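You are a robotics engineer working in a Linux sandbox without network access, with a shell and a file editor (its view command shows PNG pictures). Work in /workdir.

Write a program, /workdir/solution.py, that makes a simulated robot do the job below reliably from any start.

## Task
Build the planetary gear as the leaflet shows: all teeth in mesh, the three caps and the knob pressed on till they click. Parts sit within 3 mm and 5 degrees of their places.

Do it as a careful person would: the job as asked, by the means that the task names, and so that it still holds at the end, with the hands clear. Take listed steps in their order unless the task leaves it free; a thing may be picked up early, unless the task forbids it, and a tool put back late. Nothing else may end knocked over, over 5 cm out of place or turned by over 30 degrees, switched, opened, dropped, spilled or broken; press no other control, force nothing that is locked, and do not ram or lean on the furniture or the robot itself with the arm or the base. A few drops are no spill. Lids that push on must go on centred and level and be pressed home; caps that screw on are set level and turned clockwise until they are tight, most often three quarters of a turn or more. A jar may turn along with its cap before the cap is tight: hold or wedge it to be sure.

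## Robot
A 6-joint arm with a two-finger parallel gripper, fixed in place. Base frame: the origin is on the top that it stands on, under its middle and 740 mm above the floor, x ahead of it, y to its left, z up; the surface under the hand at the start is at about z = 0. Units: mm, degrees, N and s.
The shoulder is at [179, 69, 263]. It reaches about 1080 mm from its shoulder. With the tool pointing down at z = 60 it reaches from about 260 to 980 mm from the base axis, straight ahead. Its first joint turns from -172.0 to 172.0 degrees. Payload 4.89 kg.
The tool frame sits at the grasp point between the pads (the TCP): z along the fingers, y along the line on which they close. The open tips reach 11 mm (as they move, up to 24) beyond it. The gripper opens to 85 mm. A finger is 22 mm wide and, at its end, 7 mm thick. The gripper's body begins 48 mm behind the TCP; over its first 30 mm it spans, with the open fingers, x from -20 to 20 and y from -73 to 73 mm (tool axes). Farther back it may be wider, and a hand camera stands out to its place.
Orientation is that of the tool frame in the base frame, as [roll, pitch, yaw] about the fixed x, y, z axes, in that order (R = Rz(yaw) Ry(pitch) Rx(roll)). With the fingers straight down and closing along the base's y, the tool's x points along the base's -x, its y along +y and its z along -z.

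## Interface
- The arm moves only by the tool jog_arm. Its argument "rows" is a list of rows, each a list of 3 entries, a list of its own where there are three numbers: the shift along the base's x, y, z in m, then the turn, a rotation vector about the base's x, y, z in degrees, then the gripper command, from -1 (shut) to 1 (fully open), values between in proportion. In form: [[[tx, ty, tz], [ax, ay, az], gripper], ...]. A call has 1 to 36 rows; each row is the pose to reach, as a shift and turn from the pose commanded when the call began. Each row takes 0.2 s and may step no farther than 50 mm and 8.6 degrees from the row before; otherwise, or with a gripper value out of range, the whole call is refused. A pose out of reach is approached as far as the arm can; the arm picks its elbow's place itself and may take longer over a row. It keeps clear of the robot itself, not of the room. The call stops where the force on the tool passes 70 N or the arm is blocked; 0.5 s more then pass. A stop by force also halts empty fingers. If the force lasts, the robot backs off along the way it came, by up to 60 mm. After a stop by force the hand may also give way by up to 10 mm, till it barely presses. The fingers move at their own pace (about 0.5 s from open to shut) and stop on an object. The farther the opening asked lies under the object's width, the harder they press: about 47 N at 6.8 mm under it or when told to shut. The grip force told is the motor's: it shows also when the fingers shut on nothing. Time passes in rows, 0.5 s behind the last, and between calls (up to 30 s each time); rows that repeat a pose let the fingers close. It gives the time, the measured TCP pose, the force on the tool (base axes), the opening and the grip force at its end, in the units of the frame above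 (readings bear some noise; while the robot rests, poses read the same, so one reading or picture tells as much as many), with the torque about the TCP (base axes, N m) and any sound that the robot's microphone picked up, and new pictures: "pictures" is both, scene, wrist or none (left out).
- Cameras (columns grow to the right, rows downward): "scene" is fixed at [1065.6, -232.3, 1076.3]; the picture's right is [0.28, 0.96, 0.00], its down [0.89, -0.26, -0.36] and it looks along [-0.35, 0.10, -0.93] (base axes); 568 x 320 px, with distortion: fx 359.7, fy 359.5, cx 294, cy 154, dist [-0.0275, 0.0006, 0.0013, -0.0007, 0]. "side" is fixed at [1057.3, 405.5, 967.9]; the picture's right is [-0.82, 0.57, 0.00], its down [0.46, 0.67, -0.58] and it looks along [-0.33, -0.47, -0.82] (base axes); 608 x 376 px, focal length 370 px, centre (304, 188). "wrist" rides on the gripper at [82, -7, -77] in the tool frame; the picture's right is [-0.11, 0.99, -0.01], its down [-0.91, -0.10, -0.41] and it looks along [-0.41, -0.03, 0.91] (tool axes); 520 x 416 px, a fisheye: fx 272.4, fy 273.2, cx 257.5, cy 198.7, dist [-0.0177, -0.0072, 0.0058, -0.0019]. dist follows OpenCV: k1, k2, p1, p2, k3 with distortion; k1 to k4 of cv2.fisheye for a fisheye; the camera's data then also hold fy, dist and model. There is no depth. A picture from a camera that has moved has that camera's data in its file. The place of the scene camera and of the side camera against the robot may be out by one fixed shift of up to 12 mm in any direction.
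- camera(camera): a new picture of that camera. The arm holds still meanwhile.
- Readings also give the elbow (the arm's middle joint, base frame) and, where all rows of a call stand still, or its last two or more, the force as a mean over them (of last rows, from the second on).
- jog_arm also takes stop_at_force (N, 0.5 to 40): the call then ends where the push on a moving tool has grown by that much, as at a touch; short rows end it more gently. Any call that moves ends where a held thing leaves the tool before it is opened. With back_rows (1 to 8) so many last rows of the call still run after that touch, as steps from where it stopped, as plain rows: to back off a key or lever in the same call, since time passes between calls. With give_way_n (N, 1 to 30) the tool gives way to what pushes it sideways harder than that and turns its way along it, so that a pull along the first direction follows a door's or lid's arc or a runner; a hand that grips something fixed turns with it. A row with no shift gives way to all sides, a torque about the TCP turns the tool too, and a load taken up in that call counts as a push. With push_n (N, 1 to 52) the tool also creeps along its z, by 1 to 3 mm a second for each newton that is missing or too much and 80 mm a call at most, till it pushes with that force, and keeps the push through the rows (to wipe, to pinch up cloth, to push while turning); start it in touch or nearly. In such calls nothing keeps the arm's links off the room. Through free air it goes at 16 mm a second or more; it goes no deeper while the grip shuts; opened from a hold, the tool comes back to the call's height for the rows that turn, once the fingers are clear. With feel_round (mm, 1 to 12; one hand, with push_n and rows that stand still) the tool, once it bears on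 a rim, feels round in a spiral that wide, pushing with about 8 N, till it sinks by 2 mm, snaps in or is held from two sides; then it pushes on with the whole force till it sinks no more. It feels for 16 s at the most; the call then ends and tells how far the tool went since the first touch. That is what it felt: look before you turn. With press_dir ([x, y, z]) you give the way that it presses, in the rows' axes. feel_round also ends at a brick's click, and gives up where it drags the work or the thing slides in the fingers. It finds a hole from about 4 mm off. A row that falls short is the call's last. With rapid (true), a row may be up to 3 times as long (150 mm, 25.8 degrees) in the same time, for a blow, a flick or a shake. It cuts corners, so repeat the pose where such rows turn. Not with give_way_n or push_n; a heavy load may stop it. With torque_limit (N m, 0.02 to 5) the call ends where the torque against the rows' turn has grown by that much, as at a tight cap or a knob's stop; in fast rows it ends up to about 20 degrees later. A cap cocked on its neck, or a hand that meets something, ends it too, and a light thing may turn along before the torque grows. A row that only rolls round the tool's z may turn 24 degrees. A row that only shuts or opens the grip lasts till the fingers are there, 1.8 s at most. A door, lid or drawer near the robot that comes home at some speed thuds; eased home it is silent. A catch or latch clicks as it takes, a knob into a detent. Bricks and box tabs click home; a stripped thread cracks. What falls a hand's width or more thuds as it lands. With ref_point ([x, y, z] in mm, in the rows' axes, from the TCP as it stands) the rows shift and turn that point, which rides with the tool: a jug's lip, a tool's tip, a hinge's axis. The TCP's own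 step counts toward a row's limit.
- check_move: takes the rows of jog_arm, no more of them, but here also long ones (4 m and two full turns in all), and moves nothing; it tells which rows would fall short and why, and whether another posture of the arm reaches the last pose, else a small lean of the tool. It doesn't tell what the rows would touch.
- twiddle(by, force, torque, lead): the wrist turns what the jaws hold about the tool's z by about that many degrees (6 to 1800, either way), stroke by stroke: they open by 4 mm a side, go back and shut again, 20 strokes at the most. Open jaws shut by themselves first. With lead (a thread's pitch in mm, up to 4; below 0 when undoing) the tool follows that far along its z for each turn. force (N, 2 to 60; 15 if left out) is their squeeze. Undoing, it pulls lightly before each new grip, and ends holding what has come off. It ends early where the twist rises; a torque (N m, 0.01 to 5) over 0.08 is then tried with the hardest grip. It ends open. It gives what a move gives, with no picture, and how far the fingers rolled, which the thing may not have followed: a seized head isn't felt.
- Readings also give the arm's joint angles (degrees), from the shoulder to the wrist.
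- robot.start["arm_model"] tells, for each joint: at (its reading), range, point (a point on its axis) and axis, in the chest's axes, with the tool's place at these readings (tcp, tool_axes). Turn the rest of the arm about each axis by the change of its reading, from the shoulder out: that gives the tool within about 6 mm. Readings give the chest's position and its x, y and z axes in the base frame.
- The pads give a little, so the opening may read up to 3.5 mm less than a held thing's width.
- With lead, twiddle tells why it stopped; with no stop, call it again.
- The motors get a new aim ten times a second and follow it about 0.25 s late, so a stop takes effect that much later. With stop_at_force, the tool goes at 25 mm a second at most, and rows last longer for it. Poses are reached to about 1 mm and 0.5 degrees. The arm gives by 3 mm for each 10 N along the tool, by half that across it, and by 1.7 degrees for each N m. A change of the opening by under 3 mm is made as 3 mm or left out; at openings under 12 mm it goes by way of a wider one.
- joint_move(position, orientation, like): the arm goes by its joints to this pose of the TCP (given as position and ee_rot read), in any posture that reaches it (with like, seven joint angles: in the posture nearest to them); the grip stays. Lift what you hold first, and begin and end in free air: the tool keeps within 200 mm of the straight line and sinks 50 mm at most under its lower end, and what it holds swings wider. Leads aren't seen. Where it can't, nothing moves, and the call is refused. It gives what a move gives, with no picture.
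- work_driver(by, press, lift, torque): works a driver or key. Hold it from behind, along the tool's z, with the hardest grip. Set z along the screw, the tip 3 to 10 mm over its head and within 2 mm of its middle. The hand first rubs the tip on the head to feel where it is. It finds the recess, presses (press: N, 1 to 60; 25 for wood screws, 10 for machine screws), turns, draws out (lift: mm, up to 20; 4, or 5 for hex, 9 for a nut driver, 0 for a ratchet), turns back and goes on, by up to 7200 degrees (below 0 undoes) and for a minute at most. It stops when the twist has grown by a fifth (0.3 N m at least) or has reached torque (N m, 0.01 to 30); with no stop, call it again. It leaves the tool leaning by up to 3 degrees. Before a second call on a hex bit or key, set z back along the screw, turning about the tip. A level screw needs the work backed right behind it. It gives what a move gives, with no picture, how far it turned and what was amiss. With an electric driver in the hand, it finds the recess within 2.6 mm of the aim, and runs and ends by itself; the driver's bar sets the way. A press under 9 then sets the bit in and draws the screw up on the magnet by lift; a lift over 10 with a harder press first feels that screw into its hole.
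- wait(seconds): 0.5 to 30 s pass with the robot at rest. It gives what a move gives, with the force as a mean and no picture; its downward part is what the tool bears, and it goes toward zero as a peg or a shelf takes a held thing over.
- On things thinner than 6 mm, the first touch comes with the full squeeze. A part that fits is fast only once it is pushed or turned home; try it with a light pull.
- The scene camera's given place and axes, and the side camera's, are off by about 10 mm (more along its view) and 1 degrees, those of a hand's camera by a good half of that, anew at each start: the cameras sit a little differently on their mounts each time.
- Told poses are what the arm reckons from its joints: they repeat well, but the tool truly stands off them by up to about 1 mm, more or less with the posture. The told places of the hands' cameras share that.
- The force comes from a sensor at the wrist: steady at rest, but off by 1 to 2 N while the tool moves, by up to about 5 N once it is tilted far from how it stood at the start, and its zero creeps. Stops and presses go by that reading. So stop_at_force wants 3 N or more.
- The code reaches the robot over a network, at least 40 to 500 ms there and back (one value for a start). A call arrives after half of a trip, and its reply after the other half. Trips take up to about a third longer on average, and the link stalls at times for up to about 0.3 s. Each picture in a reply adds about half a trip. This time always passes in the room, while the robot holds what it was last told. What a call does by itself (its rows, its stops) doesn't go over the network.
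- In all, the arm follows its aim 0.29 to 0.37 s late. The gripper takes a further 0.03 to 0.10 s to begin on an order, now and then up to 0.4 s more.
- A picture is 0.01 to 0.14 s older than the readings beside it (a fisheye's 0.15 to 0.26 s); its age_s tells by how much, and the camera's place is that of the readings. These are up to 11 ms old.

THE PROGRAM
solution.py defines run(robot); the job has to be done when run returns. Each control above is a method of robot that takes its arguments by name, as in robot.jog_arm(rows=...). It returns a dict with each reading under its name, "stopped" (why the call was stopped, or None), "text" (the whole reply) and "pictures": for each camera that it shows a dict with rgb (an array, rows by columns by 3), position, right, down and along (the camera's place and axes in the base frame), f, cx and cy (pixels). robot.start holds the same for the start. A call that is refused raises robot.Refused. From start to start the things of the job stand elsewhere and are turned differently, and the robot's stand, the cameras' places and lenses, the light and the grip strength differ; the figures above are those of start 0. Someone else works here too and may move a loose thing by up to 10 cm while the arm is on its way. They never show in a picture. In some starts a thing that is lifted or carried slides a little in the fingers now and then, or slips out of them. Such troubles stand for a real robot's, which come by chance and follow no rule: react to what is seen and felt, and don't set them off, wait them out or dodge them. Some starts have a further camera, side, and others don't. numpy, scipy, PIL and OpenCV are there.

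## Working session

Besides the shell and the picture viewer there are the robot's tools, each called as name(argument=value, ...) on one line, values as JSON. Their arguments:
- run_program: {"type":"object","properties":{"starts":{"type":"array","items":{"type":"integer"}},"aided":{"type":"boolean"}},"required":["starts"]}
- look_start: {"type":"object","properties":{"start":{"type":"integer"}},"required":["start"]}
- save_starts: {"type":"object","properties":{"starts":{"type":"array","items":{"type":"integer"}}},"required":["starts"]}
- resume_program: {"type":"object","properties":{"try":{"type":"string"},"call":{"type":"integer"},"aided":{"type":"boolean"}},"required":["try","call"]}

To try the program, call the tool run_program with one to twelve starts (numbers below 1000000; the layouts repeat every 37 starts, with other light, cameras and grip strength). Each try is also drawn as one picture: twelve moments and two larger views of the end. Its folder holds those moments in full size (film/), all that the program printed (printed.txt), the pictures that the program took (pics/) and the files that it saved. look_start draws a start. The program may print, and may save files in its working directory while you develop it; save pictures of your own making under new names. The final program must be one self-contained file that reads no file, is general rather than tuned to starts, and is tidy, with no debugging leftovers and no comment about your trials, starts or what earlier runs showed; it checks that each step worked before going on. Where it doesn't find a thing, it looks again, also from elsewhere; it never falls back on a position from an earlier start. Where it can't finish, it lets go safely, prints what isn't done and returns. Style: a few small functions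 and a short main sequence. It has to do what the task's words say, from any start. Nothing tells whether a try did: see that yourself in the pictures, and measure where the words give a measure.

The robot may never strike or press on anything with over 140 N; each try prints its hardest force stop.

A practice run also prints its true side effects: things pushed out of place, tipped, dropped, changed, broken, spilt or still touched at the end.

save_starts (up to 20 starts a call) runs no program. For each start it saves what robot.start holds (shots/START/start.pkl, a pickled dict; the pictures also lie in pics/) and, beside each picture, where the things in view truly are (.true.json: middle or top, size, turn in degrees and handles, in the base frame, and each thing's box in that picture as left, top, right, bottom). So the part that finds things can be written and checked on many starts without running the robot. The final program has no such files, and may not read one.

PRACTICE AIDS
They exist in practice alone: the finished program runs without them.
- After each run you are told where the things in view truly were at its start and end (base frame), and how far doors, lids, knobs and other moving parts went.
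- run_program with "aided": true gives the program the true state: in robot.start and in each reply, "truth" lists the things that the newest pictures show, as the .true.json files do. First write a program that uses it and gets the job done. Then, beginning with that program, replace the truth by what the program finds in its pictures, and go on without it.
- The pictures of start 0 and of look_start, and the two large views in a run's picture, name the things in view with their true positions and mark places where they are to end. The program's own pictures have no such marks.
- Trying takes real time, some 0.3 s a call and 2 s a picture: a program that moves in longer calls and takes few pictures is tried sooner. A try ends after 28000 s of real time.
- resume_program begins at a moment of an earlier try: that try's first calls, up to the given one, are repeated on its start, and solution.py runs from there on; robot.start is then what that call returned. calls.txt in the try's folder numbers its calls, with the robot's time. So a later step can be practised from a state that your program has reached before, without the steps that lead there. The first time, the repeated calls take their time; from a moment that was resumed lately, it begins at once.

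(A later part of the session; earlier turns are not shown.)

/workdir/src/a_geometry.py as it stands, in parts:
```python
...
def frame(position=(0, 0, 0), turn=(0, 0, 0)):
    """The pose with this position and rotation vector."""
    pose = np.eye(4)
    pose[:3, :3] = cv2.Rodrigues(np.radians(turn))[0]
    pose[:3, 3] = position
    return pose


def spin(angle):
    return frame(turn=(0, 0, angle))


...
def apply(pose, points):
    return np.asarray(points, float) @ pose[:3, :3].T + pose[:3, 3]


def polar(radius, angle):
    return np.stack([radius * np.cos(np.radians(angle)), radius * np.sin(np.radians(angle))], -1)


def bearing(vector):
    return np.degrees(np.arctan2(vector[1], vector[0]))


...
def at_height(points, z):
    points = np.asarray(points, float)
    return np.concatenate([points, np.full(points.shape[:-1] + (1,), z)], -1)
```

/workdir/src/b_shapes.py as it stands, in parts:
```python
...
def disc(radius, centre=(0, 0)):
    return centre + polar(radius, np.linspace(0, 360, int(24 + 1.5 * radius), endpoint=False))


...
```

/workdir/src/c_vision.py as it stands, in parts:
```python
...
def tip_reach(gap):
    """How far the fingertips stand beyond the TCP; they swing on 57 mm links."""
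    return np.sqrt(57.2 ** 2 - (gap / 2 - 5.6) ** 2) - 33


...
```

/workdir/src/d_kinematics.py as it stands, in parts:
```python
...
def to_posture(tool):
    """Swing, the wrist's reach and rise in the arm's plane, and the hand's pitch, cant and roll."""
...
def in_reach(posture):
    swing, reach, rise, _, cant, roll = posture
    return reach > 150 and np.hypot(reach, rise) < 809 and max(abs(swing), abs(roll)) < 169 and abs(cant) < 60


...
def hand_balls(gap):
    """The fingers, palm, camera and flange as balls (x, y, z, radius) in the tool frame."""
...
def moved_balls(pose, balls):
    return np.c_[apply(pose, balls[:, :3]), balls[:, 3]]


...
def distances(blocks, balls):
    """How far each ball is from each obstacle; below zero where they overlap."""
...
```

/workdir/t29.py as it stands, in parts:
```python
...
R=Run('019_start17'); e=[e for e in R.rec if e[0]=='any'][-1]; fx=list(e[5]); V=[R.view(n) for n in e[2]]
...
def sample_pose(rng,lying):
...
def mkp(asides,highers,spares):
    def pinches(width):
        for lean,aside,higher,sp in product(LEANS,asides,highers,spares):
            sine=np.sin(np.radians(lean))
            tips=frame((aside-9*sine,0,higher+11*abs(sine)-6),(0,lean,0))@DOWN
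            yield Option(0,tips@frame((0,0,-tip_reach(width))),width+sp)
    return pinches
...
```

run_program(starts=[13,16,17,19,23,1,2,4,6,7,8,9], aided=true)

```text
start 13: the program ran to its end; ended at 768 s after 464 calls; force stops 0; side effects: none; picture: runs/020_start13/film.png
truly, at the start (base frame, mm): ring gear middle [625.0, -78.0, -2.0], turned 139.0 degrees; planet gear middle [769.0, 426.0, 4.0], turned -105.0 degrees; planet gear middle [885.0, 438.0, 4.0], turned 146.0 degrees; planet gear middle [863.0, 624.0, 4.0], turned -5.0 degrees; sun gear middle [781.0, 126.0, 24.0], turned -160.0 degrees; planet carrier middle [667.0, 585.0, -4.0], turned -74.0 degrees; axle cap middle [813.0, -75.0, -1.0], turned -92.0 degrees; axle cap middle [829.0, 174.0, -1.0], turned 26.0 degrees; axle cap middle [776.0, 358.0, -1.0], turned -166.0 degrees; drive knob middle [645.0, 414.0, 3.0], turned -36.0 degrees; gear leaflet middle [440.0, 304.0, 115.0], turned 80.0 degrees
truly, at the end (base frame, mm): ring gear middle [705.0, 259.0, 10.0], turned 18.0 degrees; planet gear middle [666.0, 264.0, 15.0], turned -104.0 degrees; planet gear middle [720.0, 225.0, 15.0], turned -152.0 degrees; planet gear middle [727.0, 291.0, 15.0], turned 14.0 degrees; sun gear middle [704.0, 260.0, 35.0], turned -168.0 degrees; planet carrier middle [710.0, 268.0, 33.0], turned -37.0 degrees; axle cap middle [727.0, 290.0, 45.0], turned -93.0 degrees; axle cap middle [719.0, 225.0, 45.0], turned 33.0 degrees; axle cap middle [666.0, 264.0, 45.0], turned -68.0 degrees; drive knob middle [704.0, 260.0, 69.0], turned -49.0 degrees; gear leaflet middle [440.0, 304.0, 115.0], turned 80.0 degrees
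Going on with the cap: the part slipped out of the fingers.
Going on with the cap: the cap has to be stood upright first.
Going on with the cap: the fingers did not get hold of the part.
Going on with the cap: the part slipped out of the fingers.
The planetary gear is built.

start 16: the program ran to its end; ended at 701 s after 383 calls; force stops 0; side effects: none; picture: runs/020_start16/film.png
truly, at the start (base frame, mm): ring gear middle [712.0, -55.0, 3.0], turned 78.0 degrees; planet gear middle [628.0, 367.0, 9.0], turned -41.0 degrees; planet gear middle [752.0, 586.0, 9.0], turned 154.0 degrees; planet gear middle [861.0, 98.0, 9.0], turned 171.0 degrees; sun gear middle [975.0, -109.0, 28.0], turned 28.0 degrees; planet carrier middle [763.0, 435.0, 1.0], turned -51.0 degrees; axle cap middle [846.0, 235.0, 4.0], turned 113.0 degrees; axle cap middle [657.0, 481.0, 4.0], turned -61.0 degrees; axle cap middle [917.0, 190.0, 4.0], turned 92.0 degrees; drive knob middle [601.0, 241.0, 8.0], turned -179.0 degrees; gear leaflet middle [425.0, 234.0, 119.0], turned 87.0 degrees
truly, at the end (base frame, mm): ring gear middle [719.0, 213.0, 14.0], turned -33.0 degrees; planet gear middle [681.0, 213.0, 20.0], turned -69.0 degrees; planet gear middle [737.0, 247.0, 20.0], turned 122.0 degrees; planet gear middle [738.0, 181.0, 20.0], turned 124.0 degrees; sun gear middle [719.0, 214.0, 39.0], turned 103.0 degrees; planet carrier middle [724.0, 222.0, 37.0], turned -30.0 degrees; axle cap middle [681.0, 213.0, 49.0], turned -96.0 degrees; axle cap middle [737.0, 246.0, 49.0], turned -160.0 degrees; axle cap middle [738.0, 181.0, 49.0], turned 72.0 degrees; drive knob middle [719.0, 214.0, 73.0], turned 174.0 degrees; gear leaflet middle [425.0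, 234.0, 119.0], turned 87.0 degrees
Going on with the cap: the part slipped out of the fingers.
Going on with the cap: the fingers did not get hold of the part.
The planetary gear is built.

start 17: the program ran to its end; ended at 877 s after 484 calls; force stops 0; side effects: none; picture: runs/020_start17/film.png
truly, at the start (base frame, mm): ring gear middle [254.0, 796.0, 3.0], turned -71.0 degrees; planet gear middle [307.0, 226.0, 9.0], turned 96.0 degrees; planet gear middle [291.0, 436.0, 9.0], turned -91.0 degrees; planet gear middle [213.0, 388.0, 9.0], turned 150.0 degrees; sun gear middle [96.0, 605.0, 30.0], turned -22.0 degrees; planet carrier middle [-11.0, 399.0, 1.0], turned 3.0 degrees; axle cap middle [50.0, 532.0, 4.0], turned 176.0 degrees; axle cap middle [277.0, 966.0, 4.0], turned 77.0 degrees; axle cap middle [43.0, 761.0, 4.0], turned 20.0 degrees; drive knob middle [323.0, 316.0, 8.0], turned 168.0 degrees; gear leaflet middle [503.0, 580.0, 121.0], turned -82.0 degrees
truly, at the end (base frame, mm): ring gear middle [220.0, 603.0, 15.0], turned -131.0 degrees; planet gear middle [201.0, 568.0, 21.0], turned -163.0 degrees; planet gear middle [259.0, 604.0, 21.0], turned -48.0 degrees; planet gear middle [198.0, 637.0, 21.0], turned 146.0 degrees; sun gear middle [219.0, 604.0, 41.0], turned -59.0 degrees; planet carrier middle [214.0, 612.0, 39.0], turned 32.0 degrees; axle cap middle [178.0, 593.0, 16.0], turned -176.0 degrees; axle cap middle [277.0, 966.0, 4.0], turned 77.0 degrees; axle cap middle [43.0, 761.0, 4.0], turned 20.0 degrees; drive knob middle [323.0, 316.0, 8.0], turned 168.0 degrees; gear leaflet middle [503.0, 580.0, 121.0], turned -82.0 degrees
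Going on with the cap: the part slipped out of the fingers.
Going on with the cap: the fingers did not get hold of the part.
Going on with the cap: the fingers did not get hold of the part.
Going on with the cap: the cap has moved.
Going on with the cap: the fingers met something beside the part.
Going on with the cap: the fingers met something beside the part.
Going on with the cap: the fingers did not get hold of the part.
Going on with the cap: the fingers did not get hold of the part.
Going on with the cap: the fingers did not get hold of the part.
^^^^^^^^^^^^^^^^
RuntimeError: harness: step takes too long

start 19: the program ran to its end; ended at 697 s after 416 calls; force stops 0; side effects: none; picture: runs/020_start19/film.png
truly, at the start (base frame, mm): ring gear middle [585.0, -66.0, -3.0], turned 79.0 degrees; planet gear middle [539.0, 74.0, 3.0], turned -155.0 degrees; planet gear middle [806.0, 376.0, 3.0], turned 53.0 degrees; planet gear middle [556.0, 323.0, 3.0], turned -106.0 degrees; sun gear middle [944.0, -59.0, 25.0], turned 76.0 degrees; planet carrier middle [546.0, 453.0, -5.0], turned -76.0 degrees; axle cap middle [790.0, 115.0, -2.0], turned 56.0 degrees; axle cap middle [782.0, 303.0, -2.0], turned 129.0 degrees; axle cap middle [681.0, 554.0, -2.0], turned -144.0 degrees; drive knob middle [792.0, 43.0, 2.0], turned 93.0 degrees; gear leaflet middle [383.0, 221.0, 117.0], turned 91.0 degrees
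truly, at the end (base frame, mm): ring gear middle [676.0, 208.0, 10.0], turned 80.0 degrees; planet gear middle [699.0, 173.0, 16.0], turned -142.0 degrees; planet gear middle [693.0, 245.0, 16.0], turned 146.0 degrees; planet gear middle [634.0, 204.0, 16.0], turned 169.0 degrees; sun gear middle [676.0, 208.0, 37.0], turned 83.0 degrees; planet carrier middle [681.0, 199.0, 34.0], turned -146.0 degrees; axle cap middle [699.0, 173.0, 48.0], turned 5.0 degrees; axle cap middle [634.0, 204.0, 48.0], turned 132.0 degrees; axle cap middle [693.0, 244.0, 48.0], turned 131.0 degrees; drive knob middle [676.0, 208.0, 74.0], turned 107.0 degrees; gear leaflet middle [383.0, 221.0, 117.0], turned 91.0 degrees
Going on with the cap: the part slipped out of the fingers.
Going on with the cap: the fingers did not get hold of the part.
Going on with the cap: the part slipped out of the fingers.
The planetary gear is built.

start 23: the program ran to its end; ended at 881 s after 488 calls; force stops 0; side effects: none; picture: runs/020_start23/film.png
truly, at the start (base frame, mm): ring gear middle [837.0, -399.0, 3.0], turned 120.0 degrees; planet gear middle [828.0, -265.0, 8.0], turned -169.0 degrees; planet gear middle [401.0, -399.0, 8.0], turned -175.0 degrees; planet gear middle [584.0, -131.0, 8.0], turned -44.0 degrees; sun gear middle [678.0, -135.0, 28.0], turned -110.0 degrees; planet carrier middle [105.0, -404.0, 1.0], turned 147.0 degrees; axle cap middle [680.0, -193.0, 4.0], turned 80.0 degrees; axle cap middle [236.0, -142.0, 4.0], turned 168.0 degrees; axle cap middle [911.0, -219.0, 4.0], turned 151.0 degrees; drive knob middle [452.0, -142.0, 7.0], turned -138.0 degrees; gear leaflet middle [510.0, -557.0, 134.0], turned -179.0 degrees
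truly, at the end (base frame, mm): ring gear middle [538.0, -279.0, 14.0], turned 142.0 degrees; planet gear middle [504.0, -261.0, 20.0], turned -101.0 degrees; planet gear middle [570.0, -259.0, 20.0], turned -175.0 degrees; planet gear middle [538.0, -317.0, 20.0], turned -126.0 degrees; sun gear middle [538.0, -279.0, 40.0], turned -131.0 degrees; planet carrier middle [537.0, -288.0, 37.0], turned -179.0 degrees; axle cap middle [564.0, -293.0, 15.0], turned -55.0 degrees; axle cap middle [236.0, -142.0, 4.0], turned 168.0 degrees; axle cap middle [911.0, -219.0, 4.0], turned 151.0 degrees; drive knob middle [452.0, -142.0, 7.0], turned -138.0 degrees; gear leaflet middle [510.0, -557.0, 134.0], turned -179.0 degrees
Going on with the cap: the part slipped out of the fingers.
Going on with the cap: the fingers did not get hold of the part.
Going on with the cap: the fingers did not get hold of the part.
Going on with the cap: the cap has moved.
Going on with the cap: the fingers did not get hold of the part.
Going on with the cap: the fingers did not get hold of the part.
Going on with the cap: the fingers did not get hold of the part.
Going on with the cap: the cap has moved.
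Going on with the cap: the cap has moved.
^^^^^^^^^^^^^^^^
RuntimeError: harness: step takes too long

start 1: the program ran to its end; ended at 774 s after 402 calls; force stops 0; side effects: none; picture: runs/020_start1/film.png
truly, at the start (base frame, mm): ring gear middle [683.0, -172.0, 0.0], turned 49.0 degrees; planet gear middle [805.0, 622.0, 6.0], turned -87.0 degrees; planet gear middle [783.0, 319.0, 6.0], turned 43.0 degrees; planet gear middle [626.0, 331.0, 6.0], turned 61.0 degrees; sun gear middle [686.0, 33.0, 26.0], turned -141.0 degrees; planet carrier middle [674.0, 509.0, -2.0], turned 21.0 degrees; axle cap middle [899.0, 239.0, 1.0], turned -138.0 degrees; axle cap middle [761.0, 51.0, 1.0], turned -52.0 degrees; axle cap middle [872.0, 54.0, 1.0], turned -90.0 degrees; drive knob middle [910.0, 557.0, 5.0], turned -106.0 degrees; gear leaflet middle [461.0, 272.0, 124.0], turned 83.0 degrees
truly, at the end (base frame, mm): ring gear middle [747.0, 187.0, 12.0], turned 47.0 degrees; planet gear middle [769.0, 220.0, 17.0], turned -101.0 degrees; planet gear middle [707.0, 190.0, 17.0], turned -5.0 degrees; planet gear middle [764.0, 151.0, 17.0], turned -53.0 degrees; sun gear middle [747.0, 187.0, 38.0], turned -138.0 degrees; planet carrier middle [753.0, 195.0, 36.0], turned -34.0 degrees; axle cap middle [764.0, 151.0, 49.0], turned -68.0 degrees; axle cap middle [707.0, 190.0, 49.0], turned -146.0 degrees; axle cap middle [769.0, 220.0, 49.0], turned -123.0 degrees; drive knob middle [747.0, 187.0, 74.0], turned -80.0 degrees; gear leaflet middle [462.0, 272.0, 124.0], turned 83.0 degrees
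Going on with the ring: the ring has moved.
Going on with the carrier: the part slipped out of the fingers.
Going on with the carrier: the part slipped out of the fingers.
The planetary gear is built.

start 2: the program ran to its end; ended at 718 s after 438 calls; force stops 0; side effects: none; picture: runs/020_start2/film.png
truly, at the start (base frame, mm): ring gear middle [766.0, -301.0, 1.0], turned 164.0 degrees; planet gear middle [82.0, -249.0, 6.0], turned -26.0 degrees; planet gear middle [931.0, -199.0, 6.0], turned 50.0 degrees; planet gear middle [336.0, -147.0, 6.0], turned 142.0 degrees; sun gear middle [538.0, -48.0, 26.0], turned 41.0 degrees; planet carrier middle [341.0, -6.0, -1.0], turned -111.0 degrees; axle cap middle [855.0, -155.0, 2.0], turned -76.0 degrees; axle cap middle [233.0, -228.0, 2.0], turned -85.0 degrees; axle cap middle [665.0, -204.0, 2.0], turned 98.0 degrees; drive knob middle [540.0, -345.0, 6.0], turned 100.0 degrees
truly, at the end (base frame, mm): ring gear middle [515.0, -224.0, 12.0], turned -164.0 degrees; planet gear middle [484.0, -201.0, 18.0], turned 13.0 degrees; planet gear middle [550.0, -209.0, 18.0], turned -35.0 degrees; planet gear middle [510.0, -262.0, 18.0], turned -179.0 degrees; sun gear middle [515.0, -224.0, 37.0], turned 37.0 degrees; planet carrier middle [524.0, -221.0, 35.0], turned -67.0 degrees; axle cap middle [484.0, -201.0, 48.0], turned 85.0 degrees; axle cap middle [550.0, -209.0, 48.0], turned -54.0 degrees; axle cap middle [510.0, -262.0, 48.0], turned -26.0 degrees; drive knob middle [515.0, -224.0, 71.0], turned 87.0 degrees; gear leaflet middle [561.0, -509.0, 126.0], turned 173.0 degrees
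Going on with the cap: the part slipped out of the fingers.
Going on with the cap: the cap has to be stood upright first.
Going on with the cap: the part slipped out of the fingers.
The planetary gear is built.

start 4: the program ran to its end; ended at 717 s after 378 calls; force stops 0; side effects: none; picture: runs/020_start4/film.png
truly, at the start (base frame, mm): ring gear middle [580.0, -540.0, 7.0], turned 175.0 degrees; planet gear middle [783.0, -203.0, 14.0], turned 47.0 degrees; planet gear middle [723.0, 159.0, 14.0], turned 15.0 degrees; planet gear middle [830.0, -24.0, 14.0], turned 54.0 degrees; sun gear middle [864.0, -323.0, 36.0], turned 150.0 degrees; planet carrier middle [539.0, 47.0, 5.0], turned 108.0 degrees; axle cap middle [525.0, -310.0, 8.0], turned 3.0 degrees; axle cap middle [684.0, -324.0, 8.0], turned -153.0 degrees; axle cap middle [567.0, -327.0, 8.0], turned -11.0 degrees; drive knob middle [717.0, 39.0, 12.0], turned 101.0 degrees; gear leaflet middle [370.0, -155.0, 122.0], turned 90.0 degrees
truly, at the end (base frame, mm): ring gear middle [656.0, -175.0, 20.0], turned -15.0 degrees; planet gear middle [613.0, -175.0, 26.0], turned 28.0 degrees; planet gear middle [676.0, -137.0, 26.0], turned -69.0 degrees; planet gear middle [678.0, -211.0, 26.0], turned 3.0 degrees; sun gear middle [656.0, -174.0, 48.0], turned 164.0 degrees; planet carrier middle [645.0, -175.0, 46.0], turned 91.0 degrees; axle cap middle [677.0, -137.0, 60.0], turned -160.0 degrees; axle cap middle [613.0, -175.0, 60.0], turned -81.0 degrees; axle cap middle [678.0, -211.0, 60.0], turned -29.0 degrees; drive knob middle [656.0, -174.0, 86.0], turned 72.0 degrees; gear leaflet middle [370.0, -155.0, 122.0], turned 90.0 degrees
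Going on with the cap: the part slipped out of the fingers.
Going on with the cap: the cap has to be stood upright first.
The planetary gear is built.

start 6: the program ran to its end; ended at 1211 s after 580 calls; force stops 0; side effects: none; picture: runs/020_start6/film.png
truly, at the start (base frame, mm): ring gear middle [271.0, 826.0, 2.0], turned -14.0 degrees; planet gear middle [89.0, 157.0, 8.0], turned -128.0 degrees; planet gear middle [59.0, 589.0, 8.0], turned 106.0 degrees; planet gear middle [26.0, 366.0, 8.0], turned 122.0 degrees; sun gear middle [335.0, 413.0, 30.0], turned -64.0 degrees; planet carrier middle [374.0, 182.0, 0.0], turned -102.0 degrees; axle cap middle [341.0, 611.0, 3.0], turned 126.0 degrees; axle cap middle [213.0, 963.0, 3.0], turned -6.0 degrees; axle cap middle [149.0, 763.0, 3.0], turned -22.0 degrees; drive knob middle [250.0, 279.0, 7.0], turned -167.0 degrees; gear leaflet middle [494.0, 599.0, 126.0], turned -83.0 degrees
truly, at the end (base frame, mm): ring gear middle [216.0, 582.0, 14.0], turned 37.0 degrees; planet gear middle [198.0, 542.0, 21.0], turned -14.0 degrees; planet gear middle [259.0, 585.0, 21.0], turned 131.0 degrees; planet gear middle [191.0, 617.0, 21.0], turned 58.0 degrees; sun gear middle [216.0, 582.0, 43.0], turned -2.0 degrees; planet carrier middle [227.0, 582.0, 40.0], turned -85.0 degrees; axle cap middle [258.0, 585.0, 55.0], turned 78.0 degrees; axle cap middle [197.0, 542.0, 55.0], turned 72.0 degrees; axle cap middle [191.0, 617.0, 55.0], turned -11.0 degrees; drive knob middle [216.0, 582.0, 82.0], turned -128.0 degrees; gear leaflet middle [494.0, 599.0, 126.0], turned -83.0 degrees
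Going on with the planet: the part slipped out of the fingers.
Going on with the cap: the part slipped out of the fingers.
Going on with the cap: the part slipped out of the fingers.
Going on with the cap: the fingers did not get hold of the part.
Going on with the cap: the cap has to be stood upright first.
Going on with the cap: the cap has to be stood upright first.
Going on with the cap: the cap has to be stood upright first.
The planetary gear is built.

start 7: the program ran to its end; ended at 963 s after 582 calls; force stops 0; side effects: none; picture: runs/020_start7/film.png
truly, at the start (base frame, mm): ring gear middle [427.0, -794.0, 0.0], turned -60.0 degrees; planet gear middle [210.0, -345.0, 5.0], turned 164.0 degrees; planet gear middle [30.0, -608.0, 5.0], turned -37.0 degrees; planet gear middle [57.0, -489.0, 5.0], turned -151.0 degrees; sun gear middle [149.0, -470.0, 25.0], turned 168.0 degrees; planet carrier middle [-23.0, -276.0, -2.0], turned -161.0 degrees; axle cap middle [289.0, -829.0, 0.0], turned -153.0 degrees; axle cap middle [290.0, -723.0, 0.0], turned 20.0 degrees; axle cap middle [344.0, -561.0, 0.0], turned -131.0 degrees; drive knob middle [183.0, -707.0, 5.0], turned -79.0 degrees
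truly, at the end (base frame, mm): ring gear middle [215.0, -591.0, 11.0], turned -65.0 degrees; planet gear middle [204.0, -554.0, 17.0], turned 121.0 degrees; planet gear middle [252.0, -601.0, 17.0], turned -24.0 degrees; planet gear middle [187.0, -619.0, 17.0], turned -165.0 degrees; sun gear middle [214.0, -591.0, 37.0], turned 145.0 degrees; planet carrier middle [224.0, -593.0, 34.0], turned -104.0 degrees; axle cap middle [204.0, -554.0, 47.0], turned 4.0 degrees; axle cap middle [252.0, -601.0, 47.0], turned -3.0 degrees; axle cap middle [187.0, -619.0, 47.0], turned -132.0 degrees; drive knob middle [214.0, -591.0, 71.0], turned -78.0 degrees; gear leaflet middle [30.0, -805.0, 124.0], turned 133.0 degrees
Going on with the cap: the part slipped out of the fingers.
Going on with the cap: the fingers did not get hold of the part.
Going on with the cap: the fingers did not get hold of the part.
Going on with the cap: the fingers did not get hold of the part.
Going on with the cap: the cap has to be stood upright first.
Going on with the cap: the cap has to be stood upright first.
Going on with the cap: the part slipped out of the fingers.
The planetary gear is built.

start 8: the program ran to its end; ended at 789 s after 474 calls; force stops 0; side effects: none; picture: runs/020_start8/film.png
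truly, at the start (base frame, mm): ring gear middle [672.0, -12.0, -2.0], turned 174.0 degrees; planet gear middle [668.0, 504.0, 5.0], turned -173.0 degrees; planet gear middle [831.0, 413.0, 5.0], turned 154.0 degrees; planet gear middle [733.0, 417.0, 5.0], turned -98.0 degrees; sun gear middle [847.0, 56.0, 27.0], turned 18.0 degrees; planet carrier middle [908.0, 194.0, -4.0], turned -64.0 degrees; axle cap middle [963.0, 56.0, 0.0], turned 124.0 degrees; axle cap middle [907.0, -26.0, 0.0], turned 103.0 degrees; axle cap middle [825.0, -10.0, 0.0], turned -107.0 degrees; drive knob middle [822.0, 640.0, 4.0], turned -104.0 degrees; gear leaflet middle [469.0, 235.0, 116.0], turned 87.0 degrees
truly, at the end (base frame, mm): ring gear middle [746.0, 225.0, 11.0], turned 124.0 degrees; planet gear middle [768.0, 261.0, 17.0], turned 111.0 degrees; planet gear middle [765.0, 187.0, 17.0], turned 159.0 degrees; planet gear middle [703.0, 226.0, 17.0], turned -83.0 degrees; sun gear middle [746.0, 225.0, 39.0], turned 24.0 degrees; planet carrier middle [751.0, 234.0, 37.0], turned -31.0 degrees; axle cap middle [703.0, 226.0, 51.0], turned 112.0 degrees; axle cap middle [765.0, 188.0, 51.0], turned 81.0 degrees; axle cap middle [768.0, 261.0, 51.0], turned -29.0 degrees; drive knob middle [746.0, 225.0, 77.0], turned -151.0 degrees; gear leaflet middle [469.0, 235.0, 116.0], turned 87.0 degrees
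Going on with the cap: the part slipped out of the fingers.
Going on with the cap: the cap has to be stood upright first.
Going on with the cap: the part slipped out of the fingers.
Going on with the cap: the cap has to be stood upright first.
The planetary gear is built.

start 9: the program ran to its end; ended at 470 s after 314 calls; force stops 0; side effects: none; picture: runs/020_start9/film.png
truly, at the start (base frame, mm): ring gear middle [691.0, -7.0, 2.0], turned 90.0 degrees; planet gear middle [848.0, 583.0, 8.0], turned -150.0 degrees; planet gear middle [883.0, -185.0, 8.0], turned 174.0 degrees; planet gear middle [910.0, 425.0, 8.0], turned 174.0 degrees; sun gear middle [882.0, 93.0, 29.0], turned -49.0 degrees; planet carrier middle [602.0, 618.0, 0.0], turned 172.0 degrees; axle cap middle [915.0, 260.0, 3.0], turned 45.0 degrees; axle cap middle [975.0, -39.0, 3.0], turned -29.0 degrees; axle cap middle [882.0, 371.0, 3.0], turned -126.0 degrees; drive knob middle [949.0, 354.0, 7.0], turned -149.0 degrees; gear leaflet middle [470.0, 256.0, 138.0], turned 85.0 degrees
truly, at the end (base frame, mm): ring gear middle [748.0, 234.0, 14.0], turned -31.0 degrees; planet gear middle [765.0, 198.0, 20.0], turned -79.0 degrees; planet gear middle [771.0, 267.0, 20.0], turned 161.0 degrees; planet gear middle [708.0, 238.0, 20.0], turned -78.0 degrees; sun gear middle [748.0, 234.0, 41.0], turned -47.0 degrees; planet carrier middle [752.0, 225.0, 38.0], turned -154.0 degrees; axle cap middle [708.0, 238.0, 52.0], turned 173.0 degrees; axle cap middle [770.0, 267.0, 52.0], turned -107.0 degrees; axle cap middle [765.0, 198.0, 52.0], turned 180.0 degrees; drive knob middle [748.0, 234.0, 77.0], turned -158.0 degrees; gear leaflet middle [470.0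, 256.0, 138.0], turned 85.0 degrees
The planetary gear is built.
```

```bash
cd /workdir && for s in 13 16 19 6 7 17 23; do echo == $s; grep -E "any way|TROUBLE|chosen|part |still|gripped" runs/020_start$s/log.txt | grep -B5 -E "did not get|has moved|met some" | grep -vE "^--|slipped" | cut -c1-150 | sed 's/TRUE-EST//; s/  */ /g' | head -50; done
```

```text
== 13
 any way 73 (723.01,165.17,4.75) yaw 109.9 tilt 72.4 0.19 [-2.63 52.82 37.99] yaw 33.0 tilt 0
 chosen 431 508 21 [-14.01 606.56 -46.28 -32.25 48.61 49.94] 0
 part cap 70 76 (720.10,178.75,8.82) yaw 109.9 tilt 107.6 0.19 0.27 [-2.48 53.26 38.45] yaw 33.0 tilt 0
 still 0.31
 gripped 6.8 15.2 0.1
TROUBLE the fingers did not get hold of the part 584.3 None
== 16
 any way 63 (809.28,148.93,1.05) yaw 22.8 tilt 71.2 0.22 [-78.38 31.97 45.53] yaw 72.0 tilt 0
 chosen 395 476 21 [ 1.1 777.89 22.62 -24. 0.11 0.25] 0
 part cap 60 66 (809.40,149.04,0.97) yaw 22.8 tilt 71.2 0.22 0.1 [-78.5 31.86 45.62] yaw 72.0 tilt 0
 still 0.13
 gripped 5.3 15.0 0.2
TROUBLE the fingers did not get hold of the part 556.1 None
== 19
 any way 63 (767.08,300.92,-5.37) yaw -4.6 tilt 74.6 0.19 [ -75.77 -128.54 51.25] yaw 5.0 tilt 0
 chosen 446 534 22 [ 14.16 577.73 -64.93 23.7 -3.88 8.75] 0
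 part cap 60 66 (781.87,302.54,-1.71) yaw -4.6 tilt 105.4 0.19 0.07 [ -75.18 -128.92 51.83] yaw 5.0 tilt 0
 still 0.12
 gripped 6.4 16.4 0.1
TROUBLE the fingers did not get hold of the part 500.1 None
== 6
 any way 84 (245.12,617.45,16.35) yaw -96.4 tilt 95.6 0.27 [ 0.3 -0.78 -0.52] yaw -42.0 tilt 86
 chosen 519 688 23 [ 61.81 700.18 34.54 -34.97 -0.64 -154.22] 0
 part cap 81 87 (245.22,617.42,16.15) yaw -96.4 tilt 95.6 0.27 0.26 [ 0.21 -0.74 -0.32] yaw -42.0 tilt 86
 still 0.26
 gripped 13.2 17.1 19.4
TROUBLE the fingers did not get hold of the part 779.7 None
== 7
 any way 54 (214.77,-631.31,10.80) yaw 28.8 tilt 83.2 0.31 [ 0.02 -0.41 0.31] yaw -27.0 tilt 86
 chosen 595 818 21 [ -88.44 701.08 30.65 -34.92 1.68 -150.94] 0
 part cap 51 57 (214.83,-631.31,10.90) yaw 28.8 tilt 83.2 0.3 0.43 [-0.04 -0.41 0.21] yaw -27.0 tilt 86
 still 0.44
 gripped 5.6 15.4 0.1
TROUBLE the fingers did not get hold of the part 426.6 None
 any way 64 (216.43,-629.39,11.34) yaw -19.7 tilt 89.0 0.27 [1.01 0.44 0.53] yaw -37.0 tilt 90
 chosen 511 748 21 [ -73.4 582.45 -20.61 -8.97 -36.77 -130.06] 1
 part cap 61 67 (216.51,-629.19,11.46) yaw -19.7 tilt 89.0 0.26 0.3 [0.93 0.24 0.41] yaw -37.0 tilt 90
 still 0.34
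 gripped 10.8 15.4 0.1
TROUBLE the fingers did not get hold of the part 494.4 None
 any way 74 (215.68,-630.83,11.08) yaw 21.3 tilt 86.4 0.29 [ 0.1 -0.32 0.45] yaw -18.0 tilt 89
 chosen 492 708 21 [-88.96 764.53 5.66 -49.65 3.21 22.51] 2
 part cap 71 77 (219.97,-617.17,11.82) yaw 21.3 tilt 93.6 0.29 0.19 [0.25 0.32 0.65] yaw -18.0 tilt 89
 still 0.24
 gripped 6.0 15.4 0.1
TROUBLE the fingers did not get hold of the part 566.2 None
== 17
 any way 49 (180.22,585.73,15.29) yaw 40.5 tilt 89.2 0.29 [ 0.7 -0.71 0.6 ] yaw -154.0 tilt 90
 chosen 580 1792 21 [ 75.22 413.86 -55.69 23.96 -21.88 -138.53] 0
 part cap 46 52 (173.12,598.63,15.50) yaw 40.5 tilt 90.8 0.29 0.28 [-0.03 0.35 0.61] yaw -154.0 tilt 90
 still 0.29
 gripped 4.9 14.7 0.0
TROUBLE the fingers did not get hold of the part 377.0 None
 any way 59 (179.99,585.16,15.81) yaw -19.5 tilt 93.3 0.27 [ 0.36 -0.42 0.64] yaw -154.0 tilt 90
 chosen 582 770 21 [ 77.11 435.45 -47.39 18.64 -26.68 46.95] 1
 part cap 56 62 (180.02,585.10,15.86) yaw -19.5 tilt 93.3 0.27 0.16 [ 0.33 -0.35 0.59] yaw -154.0 tilt 90
 still 0.16
 gripped 6.5 14.7 0.1
TROUBLE the fingers did not get hold of the part 448.3 None
 any way 69 (182.59,585.02,15.59) yaw -124.9 tilt 94.8 0.25 [ 0.16 -0.05 1.08] yaw -151.0 tilt 90
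 chosen 608 805 21 [ 81.89 412.66 -112.2 30.52 -39.29 40.54] 2
 part cap 66 72 (175.73,597.86,14.38) yaw -124.9 tilt 85.2 0.25 0.08 [-0.48 1.17 0.95] yaw -151.0 tilt 90
 still 0.09
TROUBLE the cap has moved 516.1 None
 any way 79 (182.71,585.42,15.44) yaw -151.6 tilt 89.6 0.26 [ 0.35 -0.31 0.51] yaw -151.0 tilt 90
 chosen 592 855 22 [ 74.77 601.47 25. -23.56 -22.31 -41.04] 2
 part cap 76 82 (175.36,597.98,15.32) yaw -151.6 tilt 90.4 0.26 0.2 [-0.43 0.91 0.73] yaw -151.0 tilt 90
 still 0.23
TROUBLE the fingers met something beside the part 586.0 None
 any way 89 (182.61,585.40,15.77) yaw -157.5 tilt 89.2 0.26 [ 0.38 -0.33 0.11] yaw -151.0 tilt 90
 chosen 562 869 22 [ 74.7 602.33 23.18 -23.74 -22.11 139.44] 3
 part cap 86 92 (175.44,598.18,16.03) yaw -157.5 tilt 90.8 0.25 0.36 [-0.44 0.75 0.09] yaw -151.0 tilt 90
 still 0.36
TROUBLE the fingers met something beside the part 655.0 None
 any way 99 (182.68,585.11,15.41) yaw -128.1 tilt 94.4 0.24 [ 0.18 -0.1 1.2 ] yaw -151.0 tilt 90
 chosen 563 1785 22 [ 77.11 537.27 7.41 -8.84 -26.72 142.36] 4
 part cap 96 102 (175.68,597.79,14.55) yaw -128.1 tilt 85.6 0.23 0.3 [-0.53 1.19 0.83] yaw -151.0 tilt 90
 still 0.35
 gripped 7.2 15.7 0.5
TROUBLE the fingers did not get hold of the part 724.4 None
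 any way 109 (183.22,586.72,15.97) yaw -19.3 tilt 93.3 0.28 [ 0.17 -0.34 0.49] yaw -164.0 tilt 90
 chosen 565 770 22 [ 76.21 562.88 16.82 -13.94 -24.59 154.15] 5
 part cap 106 112 (179.04,600.73,15.27) yaw -19.3 tilt 86.7 0.28 0.35 [-0.43 0.89 0.27] yaw -164.0 tilt 90
 still 0.36
 gripped 7.2 15.7 0.0
TROUBLE the fingers did not get hold of the part 794.0 None
 any way 119 (183.30,586.70,15.74) yaw -140.0 tilt 94.5 0.27 [-0.16 -0.39 0.89] yaw -164.0 tilt 90
 chosen 607 778 21 [ 81.19 453.47 -63.06 15.39 -37.62 58.75] 6
 part cap 116 122 (179.38,600.97,14.43) yaw -140.0 tilt 85.5 0.27 0.11 [-0.51 0.71 0.94] yaw -164.0 tilt 90
 still 0.16
 gripped 6.1 14.7 0.5
TROUBLE the fingers did not get hold of the part 866.0 None
== 23
 any way 49 (545.51,-307.85,33.52) yaw 123.0 tilt 95.4 0.29 [ 1.02 -0.02 -4.81] yaw 13.0 tilt 0
 chosen 504 638 21 [-65.94 399.86 -41.51 -2.76 48.31 128.07] 0
 part cap 46 52 (559.75,-308.16,32.14) yaw 123.0 tilt 84.6 0.28 0.46 [ 1.71 0.02 -4.85] yaw 13.0 tilt 0
 still 0.51
 gripped 5.6 15.3 0.1
TROUBLE the fingers did not get hold of the part 392.0 None
 any way 59 (576.15,-281.50,33.97) yaw 176.9 tilt 86.0 0.24 [ -8.22 -18.87 -19.49] yaw -38.0 tilt 86
 chosen 434 598 21 [ -25.38 431.17 -64.13 18.11 -39.34 -164.65] 1
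 part cap 56 62 (575.90,-281.54,34.19) yaw 176.9 tilt 86.0 0.24 0.14 [ -7.97 -18.83 -19.71] yaw -38.0 tilt 86
 still 0.16
 gripped 6.6 15.3 0.8
TROUBLE the fingers did not get hold of the part 467.6 None
 any way 69 (565.44,-288.74,49.99) yaw -150.3 tilt 89.0 0.24 [ 2.62 -11.57 -35.11] yaw -38.0 tilt 86
 chosen 376 490 21 [-46.92 708.19 21.54 -55.57 8.53 5.8 ] 2
 part cap 66 72 (557.42,-276.81,49.86) yaw -150.3 tilt 91.0 0.25 0.03 [ 2.52 -10.88 -34.73] yaw -38.0 tilt 86
 still 0.07
TROUBLE the cap has moved 541.5 None
 any way 79 (557.67,-300.22,14.18) yaw 90.6 tilt 83.7 0.23 [0.9 1.11 0. ] yaw -38.0 tilt 86
 chosen 524 751 21 [-52.33 595.79 22.04 -32.91 19.22 -98.42] 2
 part cap 76 82 (568.14,-290.44,15.99) yaw 90.6 tilt 96.3 0.23 0.15 [ 1.29 1.54 -0.17] yaw -38.0 tilt 86
 still 0.18
 gripped 11.2 15.3 19.6
TROUBLE the fingers did not get hold of the part 604.2 None
 any way 89 (558.64,-299.56,15.33) yaw 127.0 tilt 88.7 0.25 [-0.27 0.61 -0.5 ] yaw -47.0 tilt 90
 chosen 515 734 21 [-53.17 586.55 20.64 -31.88 21.29 85.1 ] 3
 part cap 86 92 (569.29,-290.15,15.83) yaw 127.0 tilt 91.3 0.25 0.17 [ 0.34 1.11 -0.66] yaw -47.0 tilt 90
 still 0.19
 gripped 11.5 15.3 22.3
TROUBLE the fingers did not get hold of the part 675.9 None
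 any way 99 (558.68,-298.71,15.19) yaw 124.2 tilt 88.6 0.25 [ 0.4 0.11 -0.37] yaw -52.0 tilt 90
 chosen 503 743 21 [-56.6 567.45 7.74 -32.66 29.25 -95.24] 4
 part cap 96 102 (570.10,-290.07,15.27) yaw 124.2 tilt 91.4 0.25 0.18 [ 0.82 0.67 -0.1 ] yaw -52.0 tilt 90
 still 0.23
 gripped 10.8 15.3 24.5
TROUBLE the fingers did not get hold of the part 741.3 None
 any way 109 (533.59,-297.94,62.02) yaw -112.5 tilt 97.1 0.3 [ 22.97 4.75 -46.09] yaw -55.0 tilt 90
 chosen 417 530 21 [-38.52 732.96 16.49 -59.8 -15.19 136.75] 5
 part cap 106 112 (533.65,-297.80,62.56) yaw -112.5 tilt 97.1 0.3 0.07 [ 22.91 4.61 -46.63] yaw -55.0 tilt 90
 still 0.08
TROUBLE the cap has moved 805.6 None
 any way 119 (533.50,-297.93,62.22) yaw -110.7 tilt 97.3 0.29 [ 23.06 4.77 -46.27] yaw -55.0 tilt 90
 chosen 417 528 21 [-38.62 733.1 16.71 -59.83 -14.97 136.89] 5
 part cap 116 122 (533.52,-297.70,62.50) yaw -110.7 tilt 97.3 0.29 0.05 [ 23.04 4.54 -46.54] yaw -55.0 tilt 90
 still 0.07
TROUBLE the cap has moved 869.3 None
```

```bash
cd /workdir && cat > t31.py <<'E'
from t29 import *
def grasps(shape,pose,asides,heights,spare):
    pose=pose@spin(bearing(pose[2])); h=shape.height
    lines=[(h,frame((0,0,h/2),(t,0,0)),at_height(disc(shape.radius),h/2)) for t in (90,-90)]
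    lines+=[(2*shape.radius,frame((0,0,h/2),(0,0,t)),np.linspace((0,0,0),(0,0,h),7)) for t in range(0,360,15)]
    for width,line,touch in lines:
        across,middle=(pose@line)[:3,1],(pose@line)[:3,3]; slope=np.degrees(np.arcsin(np.clip(across[2],-1,1)))
        if abs(slope)>=40: continue
        level=frame(middle,(0,0,bearing(across)-90))@frame(turn=(slope,0,0))
        for o in mkp(asides,heights,(spare,))(width):
            tool=level@o.tool; x,_,z=apply(inv(tool)@pose,touch).T
            bite=np.minimum(11-abs(x),tip_reach(width)-z).max()
            if bite>1.5: yield bite,tool,o.gap
def best(p,*cfg):
    for bite,tool,gap in sorted(grasps(sh,p,*cfg),key=lambda g:-g[0]):
        if distances(fx,moved_balls(tool,hand_balls(gap))).min()>0 and in_reach(to_posture(tool)): return bite
    return 0
if __name__=='__main__':
  lying=int(sys.argv[1])
  rng=np.random.default_rng(0); P=[sample_pose(rng,lying) for _ in range(40 if lying else 16)]
  side=frame((0,0,sh.radius),(0,90,0))@frame((0,0,-sh.height/2)) if lying else frame()
  M=[R.plate@frame((*polar(44*s,a),0))@spin(y)@side for a in (60,180,300) for y in range(0,180,30 if lying else 180)]
  for cfg in [((0,-6,6),(0,4.5,7),6),((0,-4,4,-8,8),(0,3,6),6),((0,-4,4,-8,8,-12,12),(0,2,4,6),6),((0,-4,4,-8,8),(0,3,6),4)]:
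    for Q in (P,M):
        f=np.array([best(p,*cfg) for p in Q]); print(cfg,len(Q),[(f>t).mean().round(2) for t in (2,3,4,5)],flush=True)
E
(OMP_NUM_THREADS=1 python3 t31.py 1 > o1.txt &  OMP_NUM_THREADS=1 python3 t31.py 0 > o0.txt; wait); sed 's/np.float64//g' o1.txt o0.txt
```

```text
((0, -6, 6), (0, 4.5, 7), 6) 40 [(0.52), (0.5), (0.48), (0.45)]
((0, -6, 6), (0, 4.5, 7), 6) 18 [(0.78), (0.78), (0.61), (0.61)]
((0, -4, 4, -8, 8), (0, 3, 6), 6) 40 [(0.6), (0.52), (0.5), (0.48)]
((0, -4, 4, -8, 8), (0, 3, 6), 6) 18 [(1.0), (1.0), (0.89), (0.89)]
((0, -4, 4, -8, 8, -12, 12), (0, 2, 4, 6), 6) 40 [(0.65), (0.52), (0.5), (0.48)]
((0, -4, 4, -8, 8, -12, 12), (0, 2, 4, 6), 6) 18 [(1.0), (1.0), (0.89), (0.89)]
((0, -4, 4, -8, 8), (0, 3, 6), 4) 40 [(0.7), (0.6), (0.57), (0.52)]
((0, -4, 4, -8, 8), (0, 3, 6), 4) 18 [(1.0), (1.0), (1.0), (0.89)]
((0, -6, 6), (0, 4.5, 7), 6) 16 [(0.81), (0.81), (0.75), (0.56)]
((0, -6, 6), (0, 4.5, 7), 6) 3 [(1.0), (1.0), (1.0), (1.0)]
((0, -4, 4, -8, 8), (0, 3, 6), 6) 16 [(0.81), (0.81), (0.75), (0.69)]
((0, -4, 4, -8, 8), (0, 3, 6), 6) 3 [(1.0), (1.0), (1.0), (1.0)]
((0, -4, 4, -8, 8, -12, 12), (0, 2, 4, 6), 6) 16 [(0.81), (0.75), (0.75), (0.75)]
((0, -4, 4, -8, 8, -12, 12), (0, 2, 4, 6), 6) 3 [(1.0), (1.0), (1.0), (1.0)]
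((0, -4, 4, -8, 8), (0, 3, 6), 4) 16 [(0.81), (0.81), (0.81), (0.75)]
((0, -4, 4, -8, 8), (0, 3, 6), 4) 3 [(1.0), (1.0), (1.0), (1.0)]
```

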